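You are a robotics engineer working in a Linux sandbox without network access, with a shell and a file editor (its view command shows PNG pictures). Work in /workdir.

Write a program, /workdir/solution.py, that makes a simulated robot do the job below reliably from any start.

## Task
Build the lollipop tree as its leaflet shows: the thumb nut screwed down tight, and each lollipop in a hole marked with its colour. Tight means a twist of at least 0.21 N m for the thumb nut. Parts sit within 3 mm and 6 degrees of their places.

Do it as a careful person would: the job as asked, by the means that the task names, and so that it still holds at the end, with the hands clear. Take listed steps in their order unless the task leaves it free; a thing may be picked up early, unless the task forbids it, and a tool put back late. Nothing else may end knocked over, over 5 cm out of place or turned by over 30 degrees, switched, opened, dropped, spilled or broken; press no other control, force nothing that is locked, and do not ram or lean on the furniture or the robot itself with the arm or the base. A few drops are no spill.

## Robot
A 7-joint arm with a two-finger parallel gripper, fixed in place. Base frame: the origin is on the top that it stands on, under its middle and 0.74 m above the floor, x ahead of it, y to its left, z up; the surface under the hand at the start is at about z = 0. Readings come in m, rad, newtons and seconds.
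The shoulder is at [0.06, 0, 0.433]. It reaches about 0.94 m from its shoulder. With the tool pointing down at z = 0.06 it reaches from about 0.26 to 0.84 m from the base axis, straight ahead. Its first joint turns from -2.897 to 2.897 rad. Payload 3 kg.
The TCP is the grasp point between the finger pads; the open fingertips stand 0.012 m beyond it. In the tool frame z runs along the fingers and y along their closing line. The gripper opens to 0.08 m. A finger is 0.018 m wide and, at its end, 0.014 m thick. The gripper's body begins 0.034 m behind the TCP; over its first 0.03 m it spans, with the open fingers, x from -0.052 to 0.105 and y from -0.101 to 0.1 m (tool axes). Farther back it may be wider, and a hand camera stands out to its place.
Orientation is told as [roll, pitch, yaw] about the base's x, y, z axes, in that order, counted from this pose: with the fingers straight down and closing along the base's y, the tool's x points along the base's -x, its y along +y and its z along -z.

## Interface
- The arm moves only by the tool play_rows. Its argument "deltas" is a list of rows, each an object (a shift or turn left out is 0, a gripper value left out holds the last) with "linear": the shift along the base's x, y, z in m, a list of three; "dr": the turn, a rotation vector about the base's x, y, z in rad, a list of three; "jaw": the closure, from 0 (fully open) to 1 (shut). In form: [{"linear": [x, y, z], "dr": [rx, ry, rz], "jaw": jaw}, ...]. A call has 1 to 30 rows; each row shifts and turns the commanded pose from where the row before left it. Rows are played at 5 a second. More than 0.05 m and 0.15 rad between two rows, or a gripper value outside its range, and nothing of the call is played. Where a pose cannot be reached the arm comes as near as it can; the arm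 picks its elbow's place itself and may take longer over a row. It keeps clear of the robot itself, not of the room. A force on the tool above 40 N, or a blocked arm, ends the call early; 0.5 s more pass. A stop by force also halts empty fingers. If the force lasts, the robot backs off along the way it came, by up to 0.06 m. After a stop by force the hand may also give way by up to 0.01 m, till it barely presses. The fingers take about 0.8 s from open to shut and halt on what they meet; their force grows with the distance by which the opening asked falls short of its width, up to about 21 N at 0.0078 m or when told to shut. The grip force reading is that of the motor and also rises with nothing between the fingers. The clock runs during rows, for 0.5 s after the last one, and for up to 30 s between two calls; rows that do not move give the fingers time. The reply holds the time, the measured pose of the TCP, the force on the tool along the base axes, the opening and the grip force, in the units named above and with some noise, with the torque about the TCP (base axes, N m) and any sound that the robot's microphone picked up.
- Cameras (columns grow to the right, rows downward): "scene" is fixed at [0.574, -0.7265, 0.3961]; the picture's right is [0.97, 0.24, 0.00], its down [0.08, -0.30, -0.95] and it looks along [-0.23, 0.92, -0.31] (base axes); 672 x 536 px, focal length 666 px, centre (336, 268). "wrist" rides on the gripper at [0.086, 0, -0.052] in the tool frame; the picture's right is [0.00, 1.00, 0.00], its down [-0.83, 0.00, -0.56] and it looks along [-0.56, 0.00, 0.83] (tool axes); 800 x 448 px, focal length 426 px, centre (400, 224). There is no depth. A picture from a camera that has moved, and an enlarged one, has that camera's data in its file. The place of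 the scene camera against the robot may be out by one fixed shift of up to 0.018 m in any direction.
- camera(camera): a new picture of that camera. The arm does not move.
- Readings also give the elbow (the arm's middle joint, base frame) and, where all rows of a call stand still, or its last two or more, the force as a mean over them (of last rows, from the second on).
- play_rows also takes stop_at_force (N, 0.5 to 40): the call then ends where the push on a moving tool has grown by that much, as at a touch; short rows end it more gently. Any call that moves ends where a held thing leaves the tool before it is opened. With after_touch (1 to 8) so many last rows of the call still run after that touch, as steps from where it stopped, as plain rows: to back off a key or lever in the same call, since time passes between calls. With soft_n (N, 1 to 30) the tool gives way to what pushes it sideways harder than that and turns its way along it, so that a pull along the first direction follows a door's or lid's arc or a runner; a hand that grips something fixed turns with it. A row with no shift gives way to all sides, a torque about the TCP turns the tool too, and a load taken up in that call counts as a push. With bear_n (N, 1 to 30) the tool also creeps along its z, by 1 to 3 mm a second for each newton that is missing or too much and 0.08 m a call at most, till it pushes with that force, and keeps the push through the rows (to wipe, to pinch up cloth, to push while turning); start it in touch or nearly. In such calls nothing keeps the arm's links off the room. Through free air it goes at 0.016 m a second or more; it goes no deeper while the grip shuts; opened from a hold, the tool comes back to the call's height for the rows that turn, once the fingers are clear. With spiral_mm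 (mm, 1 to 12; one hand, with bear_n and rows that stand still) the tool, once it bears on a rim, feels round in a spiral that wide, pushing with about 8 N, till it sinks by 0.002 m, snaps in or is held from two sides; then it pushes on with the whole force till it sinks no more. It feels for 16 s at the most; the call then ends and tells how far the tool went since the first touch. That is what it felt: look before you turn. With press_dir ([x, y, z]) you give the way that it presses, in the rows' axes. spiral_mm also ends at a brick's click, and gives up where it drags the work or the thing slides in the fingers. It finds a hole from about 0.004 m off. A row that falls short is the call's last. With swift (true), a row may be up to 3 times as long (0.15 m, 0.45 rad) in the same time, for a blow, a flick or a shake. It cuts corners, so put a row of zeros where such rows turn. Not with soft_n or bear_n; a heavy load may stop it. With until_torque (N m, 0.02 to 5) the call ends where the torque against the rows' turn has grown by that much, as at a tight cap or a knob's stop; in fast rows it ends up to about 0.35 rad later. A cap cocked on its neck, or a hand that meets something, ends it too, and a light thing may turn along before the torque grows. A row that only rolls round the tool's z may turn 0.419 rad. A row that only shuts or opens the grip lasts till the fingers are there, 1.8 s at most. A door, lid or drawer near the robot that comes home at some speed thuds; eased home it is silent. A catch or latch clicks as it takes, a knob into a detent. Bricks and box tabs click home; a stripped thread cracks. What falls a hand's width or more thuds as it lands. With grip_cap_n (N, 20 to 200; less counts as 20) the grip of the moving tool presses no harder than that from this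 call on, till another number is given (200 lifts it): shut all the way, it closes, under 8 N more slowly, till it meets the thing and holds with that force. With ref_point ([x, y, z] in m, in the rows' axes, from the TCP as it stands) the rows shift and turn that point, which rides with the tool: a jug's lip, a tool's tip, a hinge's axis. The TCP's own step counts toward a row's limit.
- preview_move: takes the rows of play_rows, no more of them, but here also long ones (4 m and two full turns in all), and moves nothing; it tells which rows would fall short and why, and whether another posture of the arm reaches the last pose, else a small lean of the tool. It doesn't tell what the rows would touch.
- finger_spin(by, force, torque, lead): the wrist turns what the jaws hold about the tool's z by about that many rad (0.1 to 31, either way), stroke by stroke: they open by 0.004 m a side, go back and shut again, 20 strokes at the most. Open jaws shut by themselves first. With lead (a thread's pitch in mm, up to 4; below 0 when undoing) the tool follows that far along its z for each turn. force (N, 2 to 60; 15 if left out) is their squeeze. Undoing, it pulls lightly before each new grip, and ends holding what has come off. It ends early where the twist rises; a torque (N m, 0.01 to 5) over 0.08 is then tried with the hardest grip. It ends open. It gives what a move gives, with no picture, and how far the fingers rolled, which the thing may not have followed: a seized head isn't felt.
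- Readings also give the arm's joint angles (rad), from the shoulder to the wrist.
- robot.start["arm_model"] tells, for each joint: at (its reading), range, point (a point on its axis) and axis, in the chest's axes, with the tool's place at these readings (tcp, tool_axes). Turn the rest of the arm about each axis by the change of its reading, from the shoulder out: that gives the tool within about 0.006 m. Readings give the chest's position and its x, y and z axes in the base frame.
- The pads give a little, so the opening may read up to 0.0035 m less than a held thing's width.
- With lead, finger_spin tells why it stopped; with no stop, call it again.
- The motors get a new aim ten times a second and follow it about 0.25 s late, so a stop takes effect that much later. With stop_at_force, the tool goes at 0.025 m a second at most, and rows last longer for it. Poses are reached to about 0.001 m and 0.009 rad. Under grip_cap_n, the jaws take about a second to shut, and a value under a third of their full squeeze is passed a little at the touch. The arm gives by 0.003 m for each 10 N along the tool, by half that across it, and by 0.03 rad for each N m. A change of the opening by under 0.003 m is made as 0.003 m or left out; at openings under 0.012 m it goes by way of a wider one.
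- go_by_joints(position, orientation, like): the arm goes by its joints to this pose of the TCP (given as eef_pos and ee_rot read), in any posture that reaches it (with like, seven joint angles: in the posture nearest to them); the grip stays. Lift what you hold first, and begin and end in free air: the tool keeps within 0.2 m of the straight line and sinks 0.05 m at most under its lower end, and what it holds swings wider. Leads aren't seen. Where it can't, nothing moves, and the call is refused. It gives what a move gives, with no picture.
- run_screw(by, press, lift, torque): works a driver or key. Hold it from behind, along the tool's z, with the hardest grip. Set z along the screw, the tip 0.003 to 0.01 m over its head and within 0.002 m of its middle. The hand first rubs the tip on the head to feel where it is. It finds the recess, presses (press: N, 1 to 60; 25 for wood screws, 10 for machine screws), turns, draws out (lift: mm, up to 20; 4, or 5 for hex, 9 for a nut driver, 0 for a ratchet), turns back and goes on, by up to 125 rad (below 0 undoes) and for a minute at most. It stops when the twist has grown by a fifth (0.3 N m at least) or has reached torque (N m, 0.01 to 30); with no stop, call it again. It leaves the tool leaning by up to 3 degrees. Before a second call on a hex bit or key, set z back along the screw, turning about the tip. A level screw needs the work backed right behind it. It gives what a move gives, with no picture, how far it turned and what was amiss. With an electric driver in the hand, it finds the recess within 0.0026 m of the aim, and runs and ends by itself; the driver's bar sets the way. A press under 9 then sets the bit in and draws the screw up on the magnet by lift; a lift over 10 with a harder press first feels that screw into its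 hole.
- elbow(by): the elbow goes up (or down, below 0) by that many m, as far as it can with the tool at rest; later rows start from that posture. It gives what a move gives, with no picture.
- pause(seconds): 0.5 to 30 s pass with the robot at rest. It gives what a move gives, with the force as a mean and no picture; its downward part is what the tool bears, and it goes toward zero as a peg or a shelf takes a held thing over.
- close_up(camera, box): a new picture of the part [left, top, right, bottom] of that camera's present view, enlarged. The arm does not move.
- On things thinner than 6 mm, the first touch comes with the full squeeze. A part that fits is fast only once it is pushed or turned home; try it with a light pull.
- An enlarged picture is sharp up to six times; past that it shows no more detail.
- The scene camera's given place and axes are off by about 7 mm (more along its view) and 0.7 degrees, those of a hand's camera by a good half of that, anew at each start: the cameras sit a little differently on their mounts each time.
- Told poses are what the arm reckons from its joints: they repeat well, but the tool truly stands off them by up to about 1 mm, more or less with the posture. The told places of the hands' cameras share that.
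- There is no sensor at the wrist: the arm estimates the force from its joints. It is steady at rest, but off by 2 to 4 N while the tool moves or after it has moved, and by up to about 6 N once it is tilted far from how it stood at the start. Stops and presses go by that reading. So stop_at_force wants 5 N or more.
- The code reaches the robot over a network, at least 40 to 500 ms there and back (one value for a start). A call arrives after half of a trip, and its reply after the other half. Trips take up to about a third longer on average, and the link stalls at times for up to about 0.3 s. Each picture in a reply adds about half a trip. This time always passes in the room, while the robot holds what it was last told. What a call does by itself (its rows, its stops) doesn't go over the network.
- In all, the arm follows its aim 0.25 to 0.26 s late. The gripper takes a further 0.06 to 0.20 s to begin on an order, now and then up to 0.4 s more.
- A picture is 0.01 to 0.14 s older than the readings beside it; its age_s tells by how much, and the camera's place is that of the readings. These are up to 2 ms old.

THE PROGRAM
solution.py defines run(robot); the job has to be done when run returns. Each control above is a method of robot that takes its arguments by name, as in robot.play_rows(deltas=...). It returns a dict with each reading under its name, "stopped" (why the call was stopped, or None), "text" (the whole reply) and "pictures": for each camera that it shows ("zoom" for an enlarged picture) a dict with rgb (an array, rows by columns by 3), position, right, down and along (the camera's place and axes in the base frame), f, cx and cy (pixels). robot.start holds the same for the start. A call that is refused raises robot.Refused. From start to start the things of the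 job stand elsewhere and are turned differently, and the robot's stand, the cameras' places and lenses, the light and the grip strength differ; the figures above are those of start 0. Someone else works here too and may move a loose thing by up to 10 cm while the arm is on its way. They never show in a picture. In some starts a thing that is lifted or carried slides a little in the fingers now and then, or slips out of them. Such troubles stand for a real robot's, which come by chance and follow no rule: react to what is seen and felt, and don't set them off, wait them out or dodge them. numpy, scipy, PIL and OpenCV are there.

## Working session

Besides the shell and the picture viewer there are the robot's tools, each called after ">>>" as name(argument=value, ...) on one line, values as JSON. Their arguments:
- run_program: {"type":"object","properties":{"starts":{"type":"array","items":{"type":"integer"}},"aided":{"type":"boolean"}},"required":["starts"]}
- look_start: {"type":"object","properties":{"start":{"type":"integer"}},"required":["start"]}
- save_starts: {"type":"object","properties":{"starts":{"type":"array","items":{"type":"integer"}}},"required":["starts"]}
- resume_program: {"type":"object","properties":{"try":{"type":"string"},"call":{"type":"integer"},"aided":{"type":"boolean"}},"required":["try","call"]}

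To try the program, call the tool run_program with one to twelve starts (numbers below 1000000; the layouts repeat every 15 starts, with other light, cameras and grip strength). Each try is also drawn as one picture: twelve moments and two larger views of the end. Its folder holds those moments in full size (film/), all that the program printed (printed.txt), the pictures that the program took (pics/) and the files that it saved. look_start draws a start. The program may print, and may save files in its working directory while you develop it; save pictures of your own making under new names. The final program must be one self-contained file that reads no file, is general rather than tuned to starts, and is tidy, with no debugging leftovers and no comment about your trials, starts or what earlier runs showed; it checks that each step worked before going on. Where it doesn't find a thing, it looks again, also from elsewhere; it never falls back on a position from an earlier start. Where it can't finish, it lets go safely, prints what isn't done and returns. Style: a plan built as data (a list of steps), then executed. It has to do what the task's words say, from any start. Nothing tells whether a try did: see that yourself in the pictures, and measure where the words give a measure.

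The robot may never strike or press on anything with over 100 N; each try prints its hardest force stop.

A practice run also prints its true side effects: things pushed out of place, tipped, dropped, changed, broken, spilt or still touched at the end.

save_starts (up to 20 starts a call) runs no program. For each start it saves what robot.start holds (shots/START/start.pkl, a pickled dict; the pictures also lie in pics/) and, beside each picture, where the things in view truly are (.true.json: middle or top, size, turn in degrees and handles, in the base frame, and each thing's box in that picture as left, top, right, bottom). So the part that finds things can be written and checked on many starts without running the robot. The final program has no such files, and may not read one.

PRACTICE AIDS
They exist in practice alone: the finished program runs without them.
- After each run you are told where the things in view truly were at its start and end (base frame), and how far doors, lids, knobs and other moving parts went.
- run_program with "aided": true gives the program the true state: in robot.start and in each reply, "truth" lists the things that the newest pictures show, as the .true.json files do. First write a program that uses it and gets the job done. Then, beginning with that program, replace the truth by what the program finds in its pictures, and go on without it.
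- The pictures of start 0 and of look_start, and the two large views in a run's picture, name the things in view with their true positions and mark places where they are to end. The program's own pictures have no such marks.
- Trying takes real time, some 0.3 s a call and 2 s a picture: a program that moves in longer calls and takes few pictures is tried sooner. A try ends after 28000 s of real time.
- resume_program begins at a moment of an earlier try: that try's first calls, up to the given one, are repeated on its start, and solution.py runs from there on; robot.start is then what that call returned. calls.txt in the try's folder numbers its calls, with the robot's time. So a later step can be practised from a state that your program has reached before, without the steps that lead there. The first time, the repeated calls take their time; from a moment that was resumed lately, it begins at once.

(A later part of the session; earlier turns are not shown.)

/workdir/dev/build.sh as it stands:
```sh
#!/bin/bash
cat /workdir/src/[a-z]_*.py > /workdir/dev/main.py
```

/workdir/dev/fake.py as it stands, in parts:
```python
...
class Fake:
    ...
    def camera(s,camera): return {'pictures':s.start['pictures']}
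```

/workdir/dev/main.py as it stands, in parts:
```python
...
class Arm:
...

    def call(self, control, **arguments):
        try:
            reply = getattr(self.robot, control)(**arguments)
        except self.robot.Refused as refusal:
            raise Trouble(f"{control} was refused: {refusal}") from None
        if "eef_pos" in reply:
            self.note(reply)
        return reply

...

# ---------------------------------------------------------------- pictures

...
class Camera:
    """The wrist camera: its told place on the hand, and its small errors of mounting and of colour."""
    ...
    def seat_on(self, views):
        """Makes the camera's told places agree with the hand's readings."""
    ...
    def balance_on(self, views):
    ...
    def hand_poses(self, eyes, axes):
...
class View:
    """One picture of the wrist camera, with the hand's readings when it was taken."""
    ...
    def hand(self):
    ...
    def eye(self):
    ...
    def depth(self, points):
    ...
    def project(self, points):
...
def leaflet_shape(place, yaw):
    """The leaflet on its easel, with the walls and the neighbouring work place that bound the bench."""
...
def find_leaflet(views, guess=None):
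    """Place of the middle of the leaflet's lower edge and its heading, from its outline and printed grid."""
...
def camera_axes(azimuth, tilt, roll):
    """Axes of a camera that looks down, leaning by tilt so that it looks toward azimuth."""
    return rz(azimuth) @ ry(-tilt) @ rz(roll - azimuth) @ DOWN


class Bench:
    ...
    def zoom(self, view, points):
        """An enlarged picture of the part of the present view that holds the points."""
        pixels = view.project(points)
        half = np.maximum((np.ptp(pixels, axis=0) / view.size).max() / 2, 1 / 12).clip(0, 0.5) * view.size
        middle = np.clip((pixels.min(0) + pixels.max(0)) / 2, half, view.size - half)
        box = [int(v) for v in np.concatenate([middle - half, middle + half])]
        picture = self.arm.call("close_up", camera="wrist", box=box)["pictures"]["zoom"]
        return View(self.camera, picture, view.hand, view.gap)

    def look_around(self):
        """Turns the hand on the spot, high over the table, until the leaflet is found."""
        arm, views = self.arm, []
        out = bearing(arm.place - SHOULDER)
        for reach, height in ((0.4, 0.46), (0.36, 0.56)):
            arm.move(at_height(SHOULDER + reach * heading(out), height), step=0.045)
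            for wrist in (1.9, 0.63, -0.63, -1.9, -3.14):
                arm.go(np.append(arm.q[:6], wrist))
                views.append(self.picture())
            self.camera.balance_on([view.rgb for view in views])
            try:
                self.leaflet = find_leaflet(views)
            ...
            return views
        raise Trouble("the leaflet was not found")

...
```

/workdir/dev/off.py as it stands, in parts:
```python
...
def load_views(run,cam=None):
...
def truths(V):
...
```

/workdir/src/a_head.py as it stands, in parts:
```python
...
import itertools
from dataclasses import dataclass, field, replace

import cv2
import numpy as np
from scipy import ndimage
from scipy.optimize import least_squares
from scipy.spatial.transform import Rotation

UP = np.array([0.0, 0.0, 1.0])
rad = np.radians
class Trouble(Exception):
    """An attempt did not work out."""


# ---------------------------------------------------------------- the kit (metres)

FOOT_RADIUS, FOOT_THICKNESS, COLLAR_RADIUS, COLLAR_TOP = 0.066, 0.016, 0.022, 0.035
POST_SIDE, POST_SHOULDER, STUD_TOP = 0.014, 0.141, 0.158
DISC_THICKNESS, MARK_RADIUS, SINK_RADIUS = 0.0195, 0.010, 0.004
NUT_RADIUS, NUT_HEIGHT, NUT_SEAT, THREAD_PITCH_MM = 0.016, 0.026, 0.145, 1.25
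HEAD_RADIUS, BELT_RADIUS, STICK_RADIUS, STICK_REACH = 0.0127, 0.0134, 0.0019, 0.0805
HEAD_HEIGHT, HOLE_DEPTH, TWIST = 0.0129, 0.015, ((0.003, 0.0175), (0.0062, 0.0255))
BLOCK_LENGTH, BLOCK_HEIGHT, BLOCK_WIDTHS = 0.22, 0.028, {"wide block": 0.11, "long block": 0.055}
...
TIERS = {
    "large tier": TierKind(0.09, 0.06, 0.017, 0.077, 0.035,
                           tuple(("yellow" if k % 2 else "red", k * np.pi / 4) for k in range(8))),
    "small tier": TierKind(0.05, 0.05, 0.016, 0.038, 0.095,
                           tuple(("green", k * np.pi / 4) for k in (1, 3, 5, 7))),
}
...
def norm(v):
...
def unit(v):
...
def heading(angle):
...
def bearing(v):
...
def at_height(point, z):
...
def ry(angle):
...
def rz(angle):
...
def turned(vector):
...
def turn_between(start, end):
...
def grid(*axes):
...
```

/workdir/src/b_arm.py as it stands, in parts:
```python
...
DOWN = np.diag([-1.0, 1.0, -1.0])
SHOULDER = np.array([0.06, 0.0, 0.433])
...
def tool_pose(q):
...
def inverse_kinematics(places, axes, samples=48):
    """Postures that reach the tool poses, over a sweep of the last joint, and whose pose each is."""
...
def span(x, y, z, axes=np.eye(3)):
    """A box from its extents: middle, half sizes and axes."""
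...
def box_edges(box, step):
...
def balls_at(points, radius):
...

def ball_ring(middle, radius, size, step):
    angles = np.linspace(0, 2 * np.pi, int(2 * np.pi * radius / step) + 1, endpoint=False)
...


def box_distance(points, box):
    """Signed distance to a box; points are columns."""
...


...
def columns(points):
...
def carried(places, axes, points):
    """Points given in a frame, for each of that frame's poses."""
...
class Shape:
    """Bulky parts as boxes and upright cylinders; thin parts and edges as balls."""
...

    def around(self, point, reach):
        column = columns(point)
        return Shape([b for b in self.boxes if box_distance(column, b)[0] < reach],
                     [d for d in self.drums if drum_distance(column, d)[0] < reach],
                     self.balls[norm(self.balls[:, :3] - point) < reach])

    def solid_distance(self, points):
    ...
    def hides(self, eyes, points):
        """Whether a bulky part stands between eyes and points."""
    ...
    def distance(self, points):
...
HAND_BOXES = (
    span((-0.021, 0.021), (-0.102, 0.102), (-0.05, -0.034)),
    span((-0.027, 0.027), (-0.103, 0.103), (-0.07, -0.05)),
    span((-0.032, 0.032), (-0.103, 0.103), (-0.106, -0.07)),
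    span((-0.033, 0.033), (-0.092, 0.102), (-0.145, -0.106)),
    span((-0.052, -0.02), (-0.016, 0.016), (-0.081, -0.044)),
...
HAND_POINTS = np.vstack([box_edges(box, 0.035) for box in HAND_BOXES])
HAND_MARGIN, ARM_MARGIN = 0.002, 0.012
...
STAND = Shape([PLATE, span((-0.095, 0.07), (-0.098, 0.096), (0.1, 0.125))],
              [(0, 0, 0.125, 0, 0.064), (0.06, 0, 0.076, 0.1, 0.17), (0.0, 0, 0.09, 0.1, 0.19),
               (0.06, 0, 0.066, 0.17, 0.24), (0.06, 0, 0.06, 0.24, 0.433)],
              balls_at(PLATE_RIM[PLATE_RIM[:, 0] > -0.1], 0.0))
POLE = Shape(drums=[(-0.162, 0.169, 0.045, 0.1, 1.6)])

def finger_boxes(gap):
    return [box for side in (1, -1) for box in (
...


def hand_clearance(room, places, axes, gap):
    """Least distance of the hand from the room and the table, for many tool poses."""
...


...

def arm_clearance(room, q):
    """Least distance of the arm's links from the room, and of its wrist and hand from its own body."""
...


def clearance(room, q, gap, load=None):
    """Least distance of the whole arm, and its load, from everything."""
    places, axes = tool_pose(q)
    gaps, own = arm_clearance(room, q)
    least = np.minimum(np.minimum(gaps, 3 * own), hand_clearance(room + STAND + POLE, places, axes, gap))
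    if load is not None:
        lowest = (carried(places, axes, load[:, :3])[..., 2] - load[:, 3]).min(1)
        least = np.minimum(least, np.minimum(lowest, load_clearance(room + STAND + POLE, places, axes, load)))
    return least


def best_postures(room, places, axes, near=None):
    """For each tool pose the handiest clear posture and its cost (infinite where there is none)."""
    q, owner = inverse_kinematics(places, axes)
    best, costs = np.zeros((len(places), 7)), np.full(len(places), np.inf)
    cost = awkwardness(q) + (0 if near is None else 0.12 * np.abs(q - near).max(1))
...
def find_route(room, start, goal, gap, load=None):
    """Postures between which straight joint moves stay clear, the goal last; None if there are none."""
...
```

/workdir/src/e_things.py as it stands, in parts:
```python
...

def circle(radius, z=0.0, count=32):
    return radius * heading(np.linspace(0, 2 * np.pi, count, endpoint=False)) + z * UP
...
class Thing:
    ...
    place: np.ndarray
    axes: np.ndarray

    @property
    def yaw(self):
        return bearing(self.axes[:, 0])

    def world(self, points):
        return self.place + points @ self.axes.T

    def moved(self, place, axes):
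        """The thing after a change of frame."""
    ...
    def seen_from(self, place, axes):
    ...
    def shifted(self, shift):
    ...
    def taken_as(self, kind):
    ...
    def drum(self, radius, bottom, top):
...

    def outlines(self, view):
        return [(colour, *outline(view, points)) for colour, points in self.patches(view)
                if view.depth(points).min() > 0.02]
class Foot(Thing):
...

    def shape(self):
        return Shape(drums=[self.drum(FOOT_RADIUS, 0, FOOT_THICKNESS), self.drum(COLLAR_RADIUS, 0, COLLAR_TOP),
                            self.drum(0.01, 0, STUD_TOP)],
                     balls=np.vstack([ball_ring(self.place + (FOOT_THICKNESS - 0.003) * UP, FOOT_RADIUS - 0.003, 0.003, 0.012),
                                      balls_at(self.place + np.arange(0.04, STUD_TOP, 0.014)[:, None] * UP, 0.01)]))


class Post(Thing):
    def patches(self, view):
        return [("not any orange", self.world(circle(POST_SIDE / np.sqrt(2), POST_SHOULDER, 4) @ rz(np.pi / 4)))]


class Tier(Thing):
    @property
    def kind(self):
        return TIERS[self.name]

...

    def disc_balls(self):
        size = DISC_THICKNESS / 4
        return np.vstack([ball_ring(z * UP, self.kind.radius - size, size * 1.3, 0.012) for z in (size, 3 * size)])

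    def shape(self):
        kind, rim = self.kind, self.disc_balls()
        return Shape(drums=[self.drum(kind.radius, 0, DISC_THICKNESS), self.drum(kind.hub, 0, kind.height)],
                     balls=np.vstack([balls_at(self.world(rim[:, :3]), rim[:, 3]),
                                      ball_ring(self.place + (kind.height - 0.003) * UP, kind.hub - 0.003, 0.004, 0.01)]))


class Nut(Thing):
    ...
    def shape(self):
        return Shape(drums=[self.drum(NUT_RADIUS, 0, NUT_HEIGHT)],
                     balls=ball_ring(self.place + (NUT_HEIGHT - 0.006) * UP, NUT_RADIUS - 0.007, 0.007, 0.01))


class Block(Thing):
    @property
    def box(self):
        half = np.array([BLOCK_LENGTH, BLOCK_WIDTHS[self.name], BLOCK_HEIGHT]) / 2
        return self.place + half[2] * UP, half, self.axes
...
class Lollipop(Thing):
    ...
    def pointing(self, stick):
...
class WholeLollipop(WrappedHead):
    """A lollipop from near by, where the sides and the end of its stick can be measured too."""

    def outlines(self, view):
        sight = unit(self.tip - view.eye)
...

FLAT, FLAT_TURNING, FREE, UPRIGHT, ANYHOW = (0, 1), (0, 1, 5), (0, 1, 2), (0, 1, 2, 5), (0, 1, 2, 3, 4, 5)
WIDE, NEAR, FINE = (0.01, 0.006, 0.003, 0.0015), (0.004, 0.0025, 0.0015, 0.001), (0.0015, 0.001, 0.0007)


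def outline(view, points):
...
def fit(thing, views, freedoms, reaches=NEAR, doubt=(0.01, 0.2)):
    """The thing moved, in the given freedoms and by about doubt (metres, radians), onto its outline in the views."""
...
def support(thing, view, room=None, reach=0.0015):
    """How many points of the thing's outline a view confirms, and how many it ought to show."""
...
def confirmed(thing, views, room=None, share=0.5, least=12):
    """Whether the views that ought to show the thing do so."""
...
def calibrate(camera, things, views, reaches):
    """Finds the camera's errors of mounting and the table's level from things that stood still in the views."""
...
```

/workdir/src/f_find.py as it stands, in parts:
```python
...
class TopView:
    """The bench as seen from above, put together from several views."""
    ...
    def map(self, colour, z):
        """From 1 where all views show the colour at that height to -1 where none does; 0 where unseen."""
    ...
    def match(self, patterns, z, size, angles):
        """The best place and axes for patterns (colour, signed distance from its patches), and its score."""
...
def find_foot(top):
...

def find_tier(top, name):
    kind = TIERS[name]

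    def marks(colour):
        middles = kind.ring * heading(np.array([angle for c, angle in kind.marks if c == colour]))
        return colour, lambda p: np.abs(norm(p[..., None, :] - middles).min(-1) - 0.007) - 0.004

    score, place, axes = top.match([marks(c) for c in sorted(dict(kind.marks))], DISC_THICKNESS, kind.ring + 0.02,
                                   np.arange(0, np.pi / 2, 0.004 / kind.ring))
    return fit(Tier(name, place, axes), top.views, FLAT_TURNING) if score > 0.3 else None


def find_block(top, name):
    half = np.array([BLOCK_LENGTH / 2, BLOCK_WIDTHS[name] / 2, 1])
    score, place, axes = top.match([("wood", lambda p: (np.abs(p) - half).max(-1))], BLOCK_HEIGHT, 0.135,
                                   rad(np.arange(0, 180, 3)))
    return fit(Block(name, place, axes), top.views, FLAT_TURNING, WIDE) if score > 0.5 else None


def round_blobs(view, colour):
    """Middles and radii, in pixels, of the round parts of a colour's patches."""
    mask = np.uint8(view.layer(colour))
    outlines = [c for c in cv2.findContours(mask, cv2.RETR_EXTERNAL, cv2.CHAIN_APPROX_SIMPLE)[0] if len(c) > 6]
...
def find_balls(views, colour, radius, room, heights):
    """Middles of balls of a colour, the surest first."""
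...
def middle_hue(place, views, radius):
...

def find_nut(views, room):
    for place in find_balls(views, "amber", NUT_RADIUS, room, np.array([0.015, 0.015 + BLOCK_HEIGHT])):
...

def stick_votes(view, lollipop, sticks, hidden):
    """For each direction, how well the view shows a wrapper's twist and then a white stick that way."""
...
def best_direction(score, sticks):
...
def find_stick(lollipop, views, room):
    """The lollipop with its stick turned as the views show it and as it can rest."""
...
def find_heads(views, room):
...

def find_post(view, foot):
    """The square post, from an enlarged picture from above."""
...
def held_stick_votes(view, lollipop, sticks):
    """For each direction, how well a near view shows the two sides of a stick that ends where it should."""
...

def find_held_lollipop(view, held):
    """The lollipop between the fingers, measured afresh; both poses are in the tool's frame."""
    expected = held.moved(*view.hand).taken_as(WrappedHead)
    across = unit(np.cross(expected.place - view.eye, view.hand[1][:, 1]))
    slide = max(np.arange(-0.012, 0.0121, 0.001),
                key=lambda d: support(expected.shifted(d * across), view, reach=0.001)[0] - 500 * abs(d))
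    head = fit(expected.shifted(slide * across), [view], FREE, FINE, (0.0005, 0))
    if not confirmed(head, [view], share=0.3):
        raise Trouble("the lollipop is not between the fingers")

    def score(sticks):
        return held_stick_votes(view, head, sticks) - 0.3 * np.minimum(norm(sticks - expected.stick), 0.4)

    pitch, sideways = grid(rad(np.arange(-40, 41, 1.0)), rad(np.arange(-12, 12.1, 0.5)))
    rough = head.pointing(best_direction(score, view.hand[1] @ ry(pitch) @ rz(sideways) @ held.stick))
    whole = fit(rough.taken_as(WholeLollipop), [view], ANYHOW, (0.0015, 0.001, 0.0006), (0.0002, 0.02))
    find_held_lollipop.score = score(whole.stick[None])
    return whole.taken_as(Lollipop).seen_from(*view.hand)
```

```bash
cd /workdir; python - <<'E'
p='src/b_arm.py';s=open(p).read()
a=s.index('def hand_clearance');b=s.index('def arm_clearance')
s=s[:a]+'''def finger_points(gap):
    return np.vstack([box_edges(box, 0.013) for box in finger_boxes(gap)])


def hand_height(places, axes, gap):
    """Least height of the hand over the table, for many tool poses."""
    body, fingers = ((axes[:, 2] @ points.T).min(1) for points in (HAND_POINTS, finger_points(gap)))
    return places[:, 2] + np.minimum(body - HAND_MARGIN, fingers)


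def hand_clearance(room, places, axes, gap):
    """Least distance of the hand from the room, for many tool poses."""
    if len(places) > 500:
        return np.concatenate([hand_clearance(room, places[k:k + 500], axes[k:k + 500], gap)
                               for k in range(0, len(places), 500)])
    least = np.ones(len(places))
    local = (room.balls[:, :3] - places[:, None]) @ axes
    for boxes, points, margin in ((HAND_BOXES, HAND_POINTS, HAND_MARGIN), (finger_boxes(gap), finger_points(gap), 0.0)):
        gaps = room.solid_distance(carried(places, axes, points)).min(1)
        if len(room.balls):
            gaps = np.minimum(gaps, (Shape(list(boxes)).solid_distance(local) - room.balls[:, 3]).min(1))
        least = np.minimum(least, gaps - margin)
    return least


def load_clearance(room, places, axes, load):
    """Distance from the room and the table of each ball that the hand carries (given in the tool's frame)."""
    middles = carried(places, axes, load[:, :3])
    return np.minimum(room.distance(middles), middles[..., 2]) - load[:, 3]


'''+s[b:]
a=s.index('def clearance');b=s.index('def best_postures')
s=s[:a]+'''def clearance(room, q, gap, load=None):
    """Least distance of the whole arm, and its load, from everything."""
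    places, axes = tool_pose(q)
    gaps, own = arm_clearance(room, q)
    room = room + STAND + POLE
    found = [gaps, 3 * own, hand_clearance(room, places, axes, gap), hand_height(places, axes, gap)]
    return np.min(found + ([] if load is None else [load_clearance(room, places, axes, load).min(1)]), 0)


'''+s[b:]
s=s.replace("def finger_boxes(gap):","@lru_cache(64)\ndef finger_boxes(gap):").replace("def finger_points(gap):","@lru_cache(64)\ndef finger_points(gap):")
s=s.replace('''    q, owner = inverse_kinematics(places, axes)
''','''    q, owner = inverse_kinematics(places, axes, 48 if len(places) > 50 else 96)
''')
open(p,'w').write(s)
p='src/a_head.py';s=open(p).read()
s=s.replace("from dataclasses import dataclass, field, replace\n","from dataclasses import dataclass, field, replace\nfrom functools import lru_cache\nfrom typing import Callable\n").replace("from scipy import ndimage\nfrom scipy.optimize import least_squares\n","")
open(p,'w').write(s)

p='src/f_find.py';s=open(p).read()
a=s.index('def find_tier');b=s.index('def find_block')
s=s[:a]+'''def find_tier(top, name):
    """A tier by its marks: on the table, in its seat, or else caught on the post or on something low."""
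    kind = TIERS[name]

    def marks(colour):
        middles = kind.ring * heading(np.array([angle for c, angle in kind.marks if c == colour]))
        return colour, lambda p: np.abs(norm(p[..., None, :] - middles).min(-1) - 0.007) - 0.004

    patterns, angles = [marks(c) for c in sorted(dict(kind.marks))], np.arange(0, np.pi / 2, 0.004 / kind.ring)
    for heights, least in (((0, kind.seat), 0.3), ((0.013, BLOCK_HEIGHT, 0.055, POST_SHOULDER), 0.15)):
        matches = [(*top.match(patterns, z + DISC_THICKNESS, kind.ring + 0.02, angles), z) for z in heights]
        for score, place, axes, z in sorted(matches, key=lambda match: -match[0]):
            if score > least:
                tier = fit(Tier(name, place + z * UP, axes), top.views, ANYHOW, WIDE[1:], (0.01, 0.1))
                if z in (0, kind.seat) and abs(tier.place[2] - z) < 0.003 and tier.axes[2, 2] > np.cos(rad(3)):
                    tier = fit(Tier(name, at_height(tier.place, z), rz(tier.yaw)), top.views, FLAT_TURNING)
                if confirmed(tier, top.views, share=0.3):
                    return tier
    return None


'''+s[b:]
a=s.index('def find_nut');b=s.index('def stick_votes')
s=s[:a]+'''def find_nut(views, room, foot):
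    """The nut: on the stud, or else standing on the table or on another part."""
    nuts = [fit(Nut("nut", at_height(foot.place, NUT_SEAT + 0.004), np.eye(3)), views, (2,), WIDE[1:])] if foot else []
    heights = np.array([0, DISC_THICKNESS, BLOCK_HEIGHT] + [kind.seat + DISC_THICKNESS for kind in TIERS.values()])
    nuts += [fit(Nut("nut", place - 0.015 * UP, np.eye(3)), views, FLAT)
             for place in find_balls(views, "amber", NUT_RADIUS, room, heights + 0.015)]
    return next((nut for nut in nuts if confirmed(nut, views, room)
                 and 30 < middle_hue(nut.place + 0.015 * UP, views, 0.006) < 43), None)


'''+s[b:]
a=s.index('def find_post')
s=s[:a]+'''def seated_in(hole, head):
    """The lollipop standing in the hole, if its head is where it then would be."""
    reach = hole - HOLE_DEPTH * UP - head.place
    fits = norm(reach[:2]) < 0.01 and abs(norm(reach) - STICK_REACH) < 0.003 and reach[2] < 0
    return head.pointing(unit(reach)) if fits else None


def find_things(views, leaflet):
    """Everything on the bench that the views show."""
    room = leaflet_shape(*leaflet) + STAND
    top = TopView(views, leaflet, room)
    large, small = (find_tier(top, name) for name in TIERS)
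    hidden = large is not None and large.place[2] == large.kind.seat
    foot = Foot("foot", at_height(large.place, 0), large.axes) if hidden else find_foot(top)
    things = [t for t in (foot, large, small, *(find_block(top, name) for name in BLOCK_WIDTHS)) if t]
    room = sum((thing.shape() for thing in things), room)
    holes = [hole for tier in (large, small) if tier for _, hole in tier.holes()]
    for head in find_heads(views, room):
        things.append(next(filter(None, (seated_in(hole, head) for hole in holes)), None) or find_stick(head, views, room))
    return things + list(filter(None, [find_nut(views, room, foot)]))


def calibrate_on_bench(camera, views, leaflet):
    """Calibrates the camera, first roughly on the big things and then on the marks and the heads."""
    camera.seat_on(views)
    for finely in (False, True):
        room = leaflet_shape(*leaflet) + STAND
        top = TopView(views, leaflet, room)
        things = [t for t in (find_foot(top), *(find_block(top, name) for name in BLOCK_WIDTHS)) if t]
        if finely:
            tiers = [t for t in (find_tier(top, name) for name in TIERS) if t]
            things = tiers + find_heads(views, sum((thing.shape() for thing in things + tiers), room))
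        calibrate(camera, [(t, FREE if t.place[2] > 0.02 else t.slides) for t in things], views,
                  (0.003, 0.002, 0.0015) if finely else (0.02, 0.012, 0.006, 0.003))
        leaflet = find_leaflet(views, leaflet)
    return leaflet


'''+s[a:]
a=s.index('def find_held_lollipop')
s=s[:a]+'''def find_held_lollipop(view, held):
    """The lollipop between the fingers, measured afresh; both poses are in the tool's frame."""
    expected = found = held.moved(*view.hand).taken_as(WrappedHead)
    across = unit(np.cross(expected.place - view.eye, view.hand[1][:, 1]))
    pitch, sideways = grid(rad(np.arange(-40, 41, 1.0)), rad(np.arange(-12, 12.1, 0.5)))
    for _ in range(2):
        head = expected.pointing(found.stick)
        slide = max(np.arange(-0.012, 0.0121, 0.001),
                    key=lambda d: support(head.shifted(d * across), view, reach=0.001)[0] - 500 * abs(d))
        head = fit(head.shifted(slide * across), [view], FREE, FINE, (0.0005, 0))
        found = head.pointing(best_direction(
            lambda sticks: held_stick_votes(view, head, sticks) - 0.3 * np.minimum(norm(sticks - expected.stick), 0.4),
            view.hand[1] @ ry(pitch) @ rz(sideways) @ held.stick))
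    if not confirmed(found, [view], share=0.3):
        raise Trouble("the lollipop is not between the fingers")
    found = fit(found.taken_as(WholeLollipop), [view], ANYHOW, (0.0015, 0.001, 0.0006), (0.0002, 0.02))
    return found.taken_as(Lollipop).seen_from(*view.hand)
'''
open(p,'w').write(s)

p='src/e_things.py';s=open(p).read()
s=s.replace('''FLAT, FLAT_TURNING, FREE, UPRIGHT, ANYHOW = (0, 1), (0, 1, 5), (0, 1, 2), (0, 1, 2, 5), (0, 1, 2, 3, 4, 5)
''','')
s=s.replace('''def circle(radius''','''FLAT, FLAT_TURNING, FREE, UPRIGHT, ANYHOW = (0, 1), (0, 1, 5), (0, 1, 2), (0, 1, 2, 5), (0, 1, 2, 3, 4, 5)


def circle(radius''',1)
s=s.replace('''    axes: np.ndarray

    @property
    def yaw''','''    axes: np.ndarray
    slides = FLAT  # the ways in which a picture can show it to have moved on the table

    @property
    def yaw''')
s=s.replace('''class Tier(Thing):
''','''class Tier(Thing):
    slides = FLAT_TURNING

''').replace('''class Block(Thing):
''','''class Block(Thing):
    slides = FLAT_TURNING

''').replace('''can be measured too."""
''','''can be measured too."""
    slides = FLAT_TURNING
''')
s=s.replace('''    def disc_balls(self):
        size = DISC_THICKNESS / 4
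        return np.vstack([ball_ring(z * UP, self.kind.radius - size, size * 1.3, 0.012) for z in (size, 3 * size)])

    def shape(self):
        kind, rim = self.kind, self.disc_balls()
        return Shape(drums=[self.drum(kind.radius, 0, DISC_THICKNESS), self.drum(kind.hub, 0, kind.height)],
                     balls=np.vstack([balls_at(self.world(rim[:, :3]), rim[:, 3]),
                                      ball_ring(self.place + (kind.height - 0.003) * UP, kind.hub - 0.003, 0.004, 0.01)]))
''','''    def shape(self):
        kind, size = self.kind, DISC_THICKNESS / 4
        return Shape(drums=[self.drum(kind.radius, 0, DISC_THICKNESS), self.drum(kind.hub, 0, kind.height)],
                     balls=self.rings((size, kind.radius - size, 1.3 * size), (3 * size, kind.radius - size, 1.3 * size),
                                      (2 * size, 0.55 * kind.radius, 2 * size), (kind.height - 0.003, kind.hub - 0.003, 0.004)))


class WholeTier(Tier):
    """A tier from near by, where the rim of its disc can be measured too."""

    def patches(self, view):
        rim = np.vstack([circle(self.kind.radius, z, 30) for z in (0.0005, DISC_THICKNESS)])
        return super().patches(view) + [("tone", self.world(rim))]
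''')
s=s.replace('''                     balls=ball_ring(self.place + (NUT_HEIGHT - 0.006) * UP, NUT_RADIUS - 0.007, 0.007, 0.01))''','''                     balls=self.rings((0.007, NUT_RADIUS - 0.007, 0.007), (NUT_HEIGHT - 0.006, NUT_RADIUS - 0.007, 0.007)))''')
s=s.replace('''                     balls=np.vstack([ball_ring(self.place + (FOOT_THICKNESS - 0.003) * UP, FOOT_RADIUS - 0.003, 0.003, 0.012),
                                      balls_at(self.place + np.arange(0.04, STUD_TOP, 0.014)[:, None] * UP, 0.01)]))''','''                     balls=self.rings((FOOT_THICKNESS - 0.003, FOOT_RADIUS - 0.003, 0.003),
                                      *((z, 0, 0.01) for z in np.arange(STUD_TOP - 0.008, 0.04, -0.014))))''')
s=s.replace('''    def outlines(self, view):
        return [(colour, *outline''','''    def rings(self, *rings):
        """Rings of balls round its axis, each given by its height, its radius and the balls' radius."""
        return np.vstack([balls_at(self.world(circle(radius, z, int(radius / 0.0019) + 1)), size) for z, radius, size in rings])

    def outlines(self, view):
        return [(colour, *outline''',1)
open(p,'w').write(s)
p='src/b_arm.py';s=open(p).read()
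a=s.index('def ball_ring');b=s.index('def box_distance')
s=s[:a]+s[b:]
open(p,'w').write(s)
E
cat > src/c_robot.py <<'E'


# ---------------------------------------------------------------- driving the robot

OPEN_GAP = 0.08


def floats(values):
    return [float(v) for v in values]


class Arm:
    """The robot, with its readings and its commanded pose kept track of; heights count from the table."""

    def __init__(self, robot):
        self.robot, self.level = robot, 0.0
        self.note(robot.start)
        self.aim = self.place, self.axes

    def note(self, reply):
        self.place = reply["eef_pos"] + self.level * UP
        self.axes = Rotation.from_euler("xyz", reply["ee_rot"]).as_matrix() @ DOWN
        self.q, self.gap = np.array(reply["joint angles"]), reply["finger_gap"]

    def call(self, control, **arguments):
        try:
            reply = getattr(self.robot, control)(**arguments)
        except self.robot.Refused as refusal:
            raise Trouble(f"{control} was refused: {refusal}") from None
        if "eef_pos" in reply:
            self.note(reply)
        return reply

    def play(self, rows, **options):
        """Plays rows, and tells whether they were cut short."""
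        reply = self.call("play_rows", deltas=rows, **options)
        for row in rows:
            self.aim = self.aim[0] + row.get("linear", 0), turned(row.get("dr", (0, 0, 0))) @ self.aim[1]
        cut = reply["stopped"] is not None or "out of reach" in reply["text"]
        if cut or "bear_n" in options:
            self.aim = self.place, self.axes
        return cut

    def move(self, places, axes=None, step=0.025, **options):
        """Straight legs through the places, turning on the first; tells whether they were cut short."""
        rows, turn = [], np.zeros(3) if axes is None else turn_between(self.aim[1], axes)
        for shift in np.diff(np.vstack([self.aim[0], places]), axis=0):
            count = int(max(norm(shift) / step, norm(turn) / 0.1)) + 1
            rows += [{"linear": floats(shift / count), "dr": floats(turn / count)}] * count
            turn = np.zeros(3)
        return any(self.play(rows[k:k + 30], **options) for k in range(0, len(rows), 30))

    def grip(self, gap):
        self.play([{"jaw": float(np.clip(1 - gap / OPEN_GAP, 0, 1))}])

    def go(self, goal):
        """A straight move of the joints, made in shorter legs where a long one is refused."""
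        place, axes = tool_pose(goal)
        length = np.abs(goal - self.q).max()
        if length < 1.4:
            try:
                reply = self.call("go_by_joints", position=floats(place), like=floats(goal),
                                  orientation=floats(Rotation.from_matrix(axes @ DOWN).as_euler("xyz")))
            except Trouble:
                if length < 0.3:
                    if self.move(place + self.level * UP, axes):
                        raise
                    return
            else:
                if reply["stopped"] is not None:
                    self.aim = self.place, self.axes
                    raise Trouble("the arm was stopped on its way")
                self.aim = place + self.level * UP, axes
                return
        for q in np.linspace(self.q, goal, max(2, int(length / 1.2) + 1) + 1)[1:]:
            self.go(q)
E
cat > src/g_bench.py <<'E'


# ---------------------------------------------------------------- the bench: what is known, and looking again

BUSY_SPACE = Shape([span((-2, 2), (-2, 2), (0, 0.2))])
OVERVIEW = ((-0.3, -0.36), (-0.3, -0.06), (0.03, -0.1), (0.36, -0.06), (0.36, -0.36), (0.03, -0.36))
INVENTORY = {"foot": 1, "nut": 1, "red": 4, "yellow": 4, "green": 4, **dict.fromkeys([*TIERS, *BLOCK_WIDTHS], 1)}


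def camera_axes(azimuth, tilt, roll):
    """Axes of a camera that looks down, leaning by tilt so that it looks toward azimuth."""
    return rz(azimuth) @ ry(-tilt) @ rz(roll - azimuth) @ DOWN


class Bench:
    """The things on the table and in the hand, as last seen."""

    def __init__(self, robot):
        self.arm = Arm(robot)
        self.camera = Camera(robot.start["pictures"]["wrist"], self.arm.place, self.arm.axes)
        self.leaflet, self.things, self.surveys = None, [], 0
        self.held = None  # the thing in the hand, in the tool's frame
        self.way_out = None  # the places by which the hand gets clear from where it is
        self.setbacks = []  # the visits that did not work out
        self.nut_tight = False

    def named(self, name):
        return [thing for thing in self.things if thing.name == name]

    def find(self, name):
        if not self.named(name):
            raise Trouble(f"the {name} was not found")
        return self.named(name)[0]

    def room(self, *without):
        fixtures = leaflet_shape(*self.leaflet) if self.leaflet else Shape()
        return sum((thing.shape() for thing in self.things if thing not in without), fixtures)

    def on_post(self, thing):
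        return any(norm((thing.place - foot.place)[:2]) < 0.006 for foot in self.named("foot"))

    def mounted(self, name):
        return any(self.on_post(tier) and abs(tier.place[2] - tier.kind.seat) < 0.003 for tier in self.named(name))

    def holes(self, colour):
        return [(tier, k) for name in TIERS if self.mounted(name) for tier in self.named(name)
                for k, (mark, _) in enumerate(tier.holes()) if mark == colour]

    def planted(self, colour):
        """For each hole of the colour, the lollipop that stands in it, or None."""
        return [next((lollipop for lollipop in self.named(colour) if seated_in(tier.holes()[k][1], lollipop)), None)
                for tier, k in self.holes(colour)]

    def loose(self, *colours):
        return [lollipop for colour in colours for lollipop in self.named(colour) if lollipop not in self.planted(colour)]

    def travel(self, goal):
        arm, room = self.arm, self.room()
        load = None if self.held is None else self.held.shape().balls
        if clearance(BUSY_SPACE, np.array([arm.q, goal]), arm.gap, load).min() > 0.01:
            room = room + BUSY_SPACE
        route = find_route(room, arm.q, goal, arm.gap, load)
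        if route is None:
            raise NoWay("there is no free way")
        for q in route:
            arm.go(q)

    def picture(self):
        picture = self.arm.call("camera", camera="wrist")["pictures"]["wrist"]
        return View(self.camera, picture, (self.arm.place, self.arm.axes), self.arm.gap)

    def zoom(self, view, points):
        """An enlarged picture of the part of the present view that holds the points."""
        pixels = view.project(points)
        half = np.maximum((np.ptp(pixels, axis=0) / view.size).max() / 2, 1 / 12).clip(0, 0.5) * view.size
        middle = np.clip((pixels.min(0) + pixels.max(0)) / 2, half, view.size - half)
        box = [int(v) for v in np.concatenate([middle - half, middle + half])]
        picture = self.arm.call("close_up", camera="wrist", box=box)["pictures"]["zoom"]
        return View(self.camera, picture, view.reading, view.gap)

    def look_at(self, target, distance, azimuth, tilt, roll, cost):
        """Takes a picture of the target from the handiest of the given sides, with the hand above everything."""
        room, axes = self.room() + BUSY_SPACE, camera_axes(azimuth, tilt, roll)
        places, tools = self.camera.hand_poses(target - np.reshape(distance, (-1, 1)) * axes[..., 2], axes)
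        free = hand_clearance((room + STAND).around(target, 0.7, 0.1), places, tools, self.arm.gap) > 0.015
        order = np.argsort(np.where(free, cost, np.inf))[:min(200, free.sum())]
        q, effort = best_postures(room, places[order], tools[order], self.arm.q)
        for k in np.argsort(effort + cost[order])[:min(4, np.isfinite(effort).sum())]:
            with suppress(NoWay):
                self.travel(q[k])
                return self.picture()
        raise NoWay("there is no free place to look from")

    def look_around(self):
        """Turns the hand on the spot, high over the table, until the leaflet is found."""
        arm, views = self.arm, []
        out = bearing(arm.place - SHOULDER)
        for reach, height in ((0.4, 0.46), (0.36, 0.56)):
            arm.move(at_height(SHOULDER + reach * heading(out), height), step=0.045)
            for wrist in (1.9, 0.63, -0.63, -1.9, -3.14):
                arm.go(np.append(arm.q[:6], wrist))
                views.append(self.picture())
            self.camera.balance_on(views)
            with suppress(Trouble):
                self.leaflet = find_leaflet(views)
                return views
        raise Trouble("the leaflet was not found")

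    def overview(self, slant):
        """Pictures that cover the table in front of the leaflet, from straight above or slanting toward the robot."""
        place, yaw = self.leaflet
        azimuth, tilt, roll = grid(rad(np.arange(0, 360, 45)), rad([0, 10, 20, 30, 40]), yaw + rad(np.arange(0, 360, 30)))
        azimuth, tilt, roll = (a[(tilt > 0) | (azimuth == 0)] for a in (azimuth, tilt, roll))
        views, spots = [], [place + rz(yaw) @ (across, ahead, 0) for across, ahead in OVERVIEW]
        first = np.argmin(norm(np.array(spots) - self.arm.place)) if self.surveys else 0
        for target in spots[first:] + spots[:first]:
            sight = camera_axes(azimuth, tilt, roll)[..., 2]
            wanted = np.sin(slant) * heading(bearing(-target) + self.surveys % 3 - 1) - np.cos(slant) * UP
            cost = 2 * norm(sight - wanted) + 0.6 * np.abs(np.cos(roll - yaw)) + STAND.hides(target - 0.44 * sight, target)
            with suppress(NoWay):
                views.append(self.look_at(target, 0.44, azimuth, tilt, roll, cost))
        return views

    def survey(self):
        """Finds all things afresh; while any is missing, looks from other sides too."""
        views = [] if self.leaflet else self.look_around()
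        for slant in rad([0, 35]):
            views += self.overview(slant)
            if not views:
                raise Trouble("the bench could not be looked at")
            if not self.surveys:
                self.leaflet = calibrate_on_bench(self.camera, views, self.leaflet)
                self.arm.set_level(self.camera.level)
            self.surveys += 1
            self.things = find_things(views, self.leaflet)
            if all(len(self.named(name)) == count for name, count in INVENTORY.items()):
                return

    def look_again(self, thing, view, freedoms=None, reaches=NEAR):
        """The thing as the view shows it now; as it was where the view cannot tell."""
        room = self.room(thing).around(thing.place, 0.4) + STAND
        close = isinstance(thing, Lollipop) and view.depth(thing.place) < 0.25
        model = thing.taken_as(WholeLollipop) if close else thing
        fitted = fit(model, [view], freedoms or model.slides, reaches, (0.004, 0.06))
        found, due = support(fitted, view, room)
        if due < 16:
            return thing
        if found < 0.5 * due:
            raise Trouble(f"the {thing.title} is not where it was")
        return fitted.taken_as(type(thing))

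    def follow_tree(self, tier, view):
        """Measures a mounted tier, and moves the whole tree along with it."""
        fitted = self.look_again(tier, view, UPRIGHT, WIDE[1:])
        if abs(fitted.place[2] - tier.kind.seat) > 0.004:
            raise Trouble(f"the {tier.name} is not in its seat")
        turn = rz(fitted.yaw - tier.yaw)
        shift = at_height(fitted.place - turn @ tier.place, 0)
        for thing in self.things:
            if thing.name == "foot" or (thing.place[2] > 0.03 and norm((thing.place - fitted.place)[:2]) < 0.095):
                thing.place, thing.axes = shift + turn @ thing.place, turn @ thing.axes
        return fitted
E
python - <<'E'
p='/workdir/src/a_head.py';s=open(p).read()
s=s.replace('''    """An attempt did not work out."""
''','''    """An attempt did not work out."""


class NoWay(Trouble):
    """No free way was found for a move, so it was not begun."""
''').replace("from dataclasses","from contextlib import suppress\nfrom dataclasses")
open(p,'w').write(s)
p='/workdir/src/c_robot.py';s=open(p).read()
s=s.replace('''    def call(self''','''    def set_level(self, level):
        rise, self.level = (level - self.level) * UP, level
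        self.place, self.aim = self.place + rise, (self.aim[0] + rise, self.aim[1])

    def call(self''')
open(p,'w').write(s)
p='/workdir/src/b_arm.py';s=open(p).read()
s=s.replace('''    def around(self, point, reach):
        column = columns(point)
''','''    def around(self, point, reach, lowest=0.0):
        """The parts within reach of a point, without the balls below a height."""
        column = columns(point)
''').replace("self.balls[norm(self.balls[:, :3] - point) < reach])","self.balls[(norm(self.balls[:, :3] - point) < reach) & (self.balls[:, 2] >= lowest)])")
open(p,'w').write(s)
p='/workdir/src/e_things.py';s=open(p).read()
s=s.replace('''    @property
    def yaw(self):''','''    @property
    def title(self):
        return self.name

    @property
    def yaw(self):''').replace('''    @property
    def stick(self):''','''    @property
    def title(self):
        return f"{self.name} lollipop"

    @property
    def stick(self):''')
open(p,'w').write(s)
E
dev/build.sh; cat > /tmp/f4.py <<'E'
import sys; sys.path.insert(0,'/tmp')
from d1 import *
for s in map(int,sys.argv[1:]):
    cam,A=load_views(f'01[12]_start{s}');T=truths(A[:12]);V=A[1:12];L=leaflet(s,A);t0=time.time()
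    L=calibrate_on_bench(cam,V,L);t1=time.time();TH=find_things(V,L);t2=time.time();T6=find_things(V[5:],L)
    def err(x):
        if isinstance(x,Lollipop): return min(norm(x.place+.0335*x.stick-t['centre']) for t in T if t['name']==x.name+' lollipop')*1e3
        return min([norm(x.place[:2]-t['centre'][:2])*1e3 for t in T if x.name in t['name']]+[999])
    for th in (TH,T6): print(s,'%.0f %.0f'%(t1-t0,t2-t1),len(th),{n:c-sum(t.name==n for t in th) for n,c in INVENTORY.items() if c!=sum(t.name==n for t in th)},np.array([err(x) for x in th]),flush=True)
    pickle.dump((cam,L,TH),open(f'/workdir/dev/bench{s}.pkl','wb'))
E
export OMP_NUM_THREADS=1 OPENBLAS_NUM_THREADS=1; python /tmp/f4.py 0 1 2 3 4 5 6 7 > /tmp/o1 2>&1 & python /tmp/f4.py 8 9 10 11 12 13 14 > /tmp/o2 2>&1; wait; cat /tmp/o1 /tmp/o2
```

```text
0 11 5 18 {} [  0.7   0.8   0.8 999.  999.    1.5   1.6   1.3   1.1   1.3   1.4   0.9   1.4   1.5   1.    0.8   0.9   0.7]
0 11 5 18 {} [  0.6   1.1   0.8 999.  999.    1.4   1.3   2.1   0.7   1.2   0.6   1.3   1.    1.3   0.5   0.9   0.8   0.6]
1 7 5 18 {} [  1.1   1.1   1.8 999.  999.    1.3   1.8   0.6   1.1   1.    1.8   1.3   1.3   0.9   1.6   0.9   1.2   1.3]
1 7 5 18 {} [  1.3   1.    1.8 999.  999.    1.2   1.6   0.5   0.6   1.4   1.1   1.7   1.1   1.2   1.7   1.1   0.8   1.1]
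2 7 6 18 {} [  0.3   0.7   0.6 999.  999.    1.4   0.9   1.2   0.7   1.    0.8   0.9   0.6   0.6   0.7   2.4   0.9   1.2]
2 7 6 18 {} [  0.8   0.7   0.3 999.  999.    1.4   1.1   1.    1.1   0.6   0.7   0.7   1.1   0.4   0.7   0.9   1.3   0.6]
3 7 6 18 {} [  0.8   1.7   1.4 999.  999.    1.5   1.1   0.9   1.5   2.2   1.6   2.4   2.2   1.1   1.4   1.4   1.5   1.4]
3 7 6 18 {} [  1.    1.6   1.4 999.  999.    1.4   0.9   1.6   0.6   2.2   2.2   2.1   1.7   1.2   1.3   1.3   1.3   1.3]
4 10 8 18 {} [  0.9   0.8   0.1 999.  999.    0.7   0.9   0.8   2.1   1.2   0.5   0.4   0.9   0.6   1.    0.5   0.5   0.4]
4 10 8 18 {} [  1.    0.7   0.1 999.  999.    0.9   0.6   0.7   2.8   0.9   0.5   0.5   0.8   0.5   0.5   0.4   0.9   0.5]
5 7 5 18 {} [  0.8   0.7   0.6 999.  999.    0.6   1.1   1.2   1.2   1.1   0.9   0.6   1.3   1.    1.2   1.5   1.1   0.4]
5 7 5 18 {} [  0.8   0.6   0.6 999.  999.    0.7   0.9   1.    1.3   1.2   0.8   0.7   1.3   1.2   1.    0.8   1.1   0.3]
6 7 7 18 {} [  2.3   1.8   1.7 999.  999.    3.    2.9   3.4   2.3   2.9   3.9   1.4   3.1   2.6   1.8   2.8   2.6   2.3]
6 7 7 18 {} [  2.    1.9   1.4 999.  999.    2.6   2.8   3.    2.3   2.8   3.4   1.5   2.6   2.5   2.5   1.8   2.3   2. ]
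7 8 6 18 {} [  1.3   0.8   0.7 999.  999.    0.7   1.5   0.5   1.2   1.    1.1   1.1   1.2   1.    1.1   1.7   0.7   1.4]
7 8 6 18 {} [  1.2   0.9   0.7 999.  999.    0.7   1.6   0.5   1.7   1.1   1.2   1.2   0.9   0.9   0.6   1.8   1.1   0.8]
8 11 5 18 {} [  1.9   1.    0.8 999.  999.    1.6   1.3   1.7   1.6   2.    1.3   1.6   1.5   1.8   1.2   1.4   1.5   1. ]
8 11 5 18 {} [  1.4   0.9   0.7 999.  999.    1.2   1.    1.5   3.5   1.6   2.3   1.    1.1   1.    1.2   1.8   1.5   0.9]
9 8 5 18 {} [  1.    0.4   1.3 999.  999.    1.3   0.9   1.7   0.8   2.7   1.6   1.2   1.8   0.7   1.5   1.7   2.    1.6]
9 8 5 18 {} [  1.2   0.4   1.3 999.  999.    1.5   1.    0.6   1.5   1.2   1.8   1.7   1.8   0.6   1.9   0.9   1.7   1.1]
10 7 6 18 {} [  0.7   0.3   0.2 999.  999.    0.7   1.    0.6   1.    1.9   0.6   1.    0.6   1.1   0.5   0.7   0.9   0.8]
10 7 6 18 {} [  0.8   0.3   0.2 999.  999.    1.1   0.8   0.7   1.    0.7   0.4   0.5   0.7   0.7   1.    1.4   1.1   0.8]
11 8 8 18 {} [  1.3   1.4   1.  999.  999.    1.9   1.6   2.1   2.7   2.1   2.7   2.    2.9   2.4   2.4   2.9   2.5   1.2]
11 8 8 18 {} [  1.3   1.2   1.  999.  999.    1.4   1.5   1.9   3.9   2.    2.4   1.7   2.5   2.2   2.7   2.2   2.2   1. ]
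12 9 6 18 {} [  1.5   0.6   1.  999.  999.    1.5   0.7   1.3   1.    0.4   1.1   1.    1.6   0.5   0.7   0.8   1.6   0.8]
12 9 6 18 {} [  1.3   0.6   1.  999.  999.    1.1   0.7   1.4   0.9   0.4   1.1   1.5   0.9   0.9   0.9   0.5   1.4   0.6]
13 10 8 18 {} [  1.9   1.3   1.4 999.  999.    1.9   2.1   1.8   2.5   1.8   1.3   1.2   0.9   1.9   1.3   1.2   1.2   2.1]
13 10 8 18 {} [  1.5   1.2   1.8 999.  999.    1.7   1.8   2.2   1.    1.5   1.2   0.8   0.9   1.7   1.3   1.1   1.    1.7]
14 10 8 18 {} [  0.2   0.6   0.7 999.  999.    1.9   1.2   1.6   1.7   1.6   1.6   0.9   1.8   1.9   1.1   1.6   1.8   1.5]
14 10 8 18 {} [  0.5   0.6   0.8 999.  999.    1.9   1.7   1.7   4.5   1.5   1.3   1.8   0.7   1.6   1.1   1.6   1.9   1.3]
```

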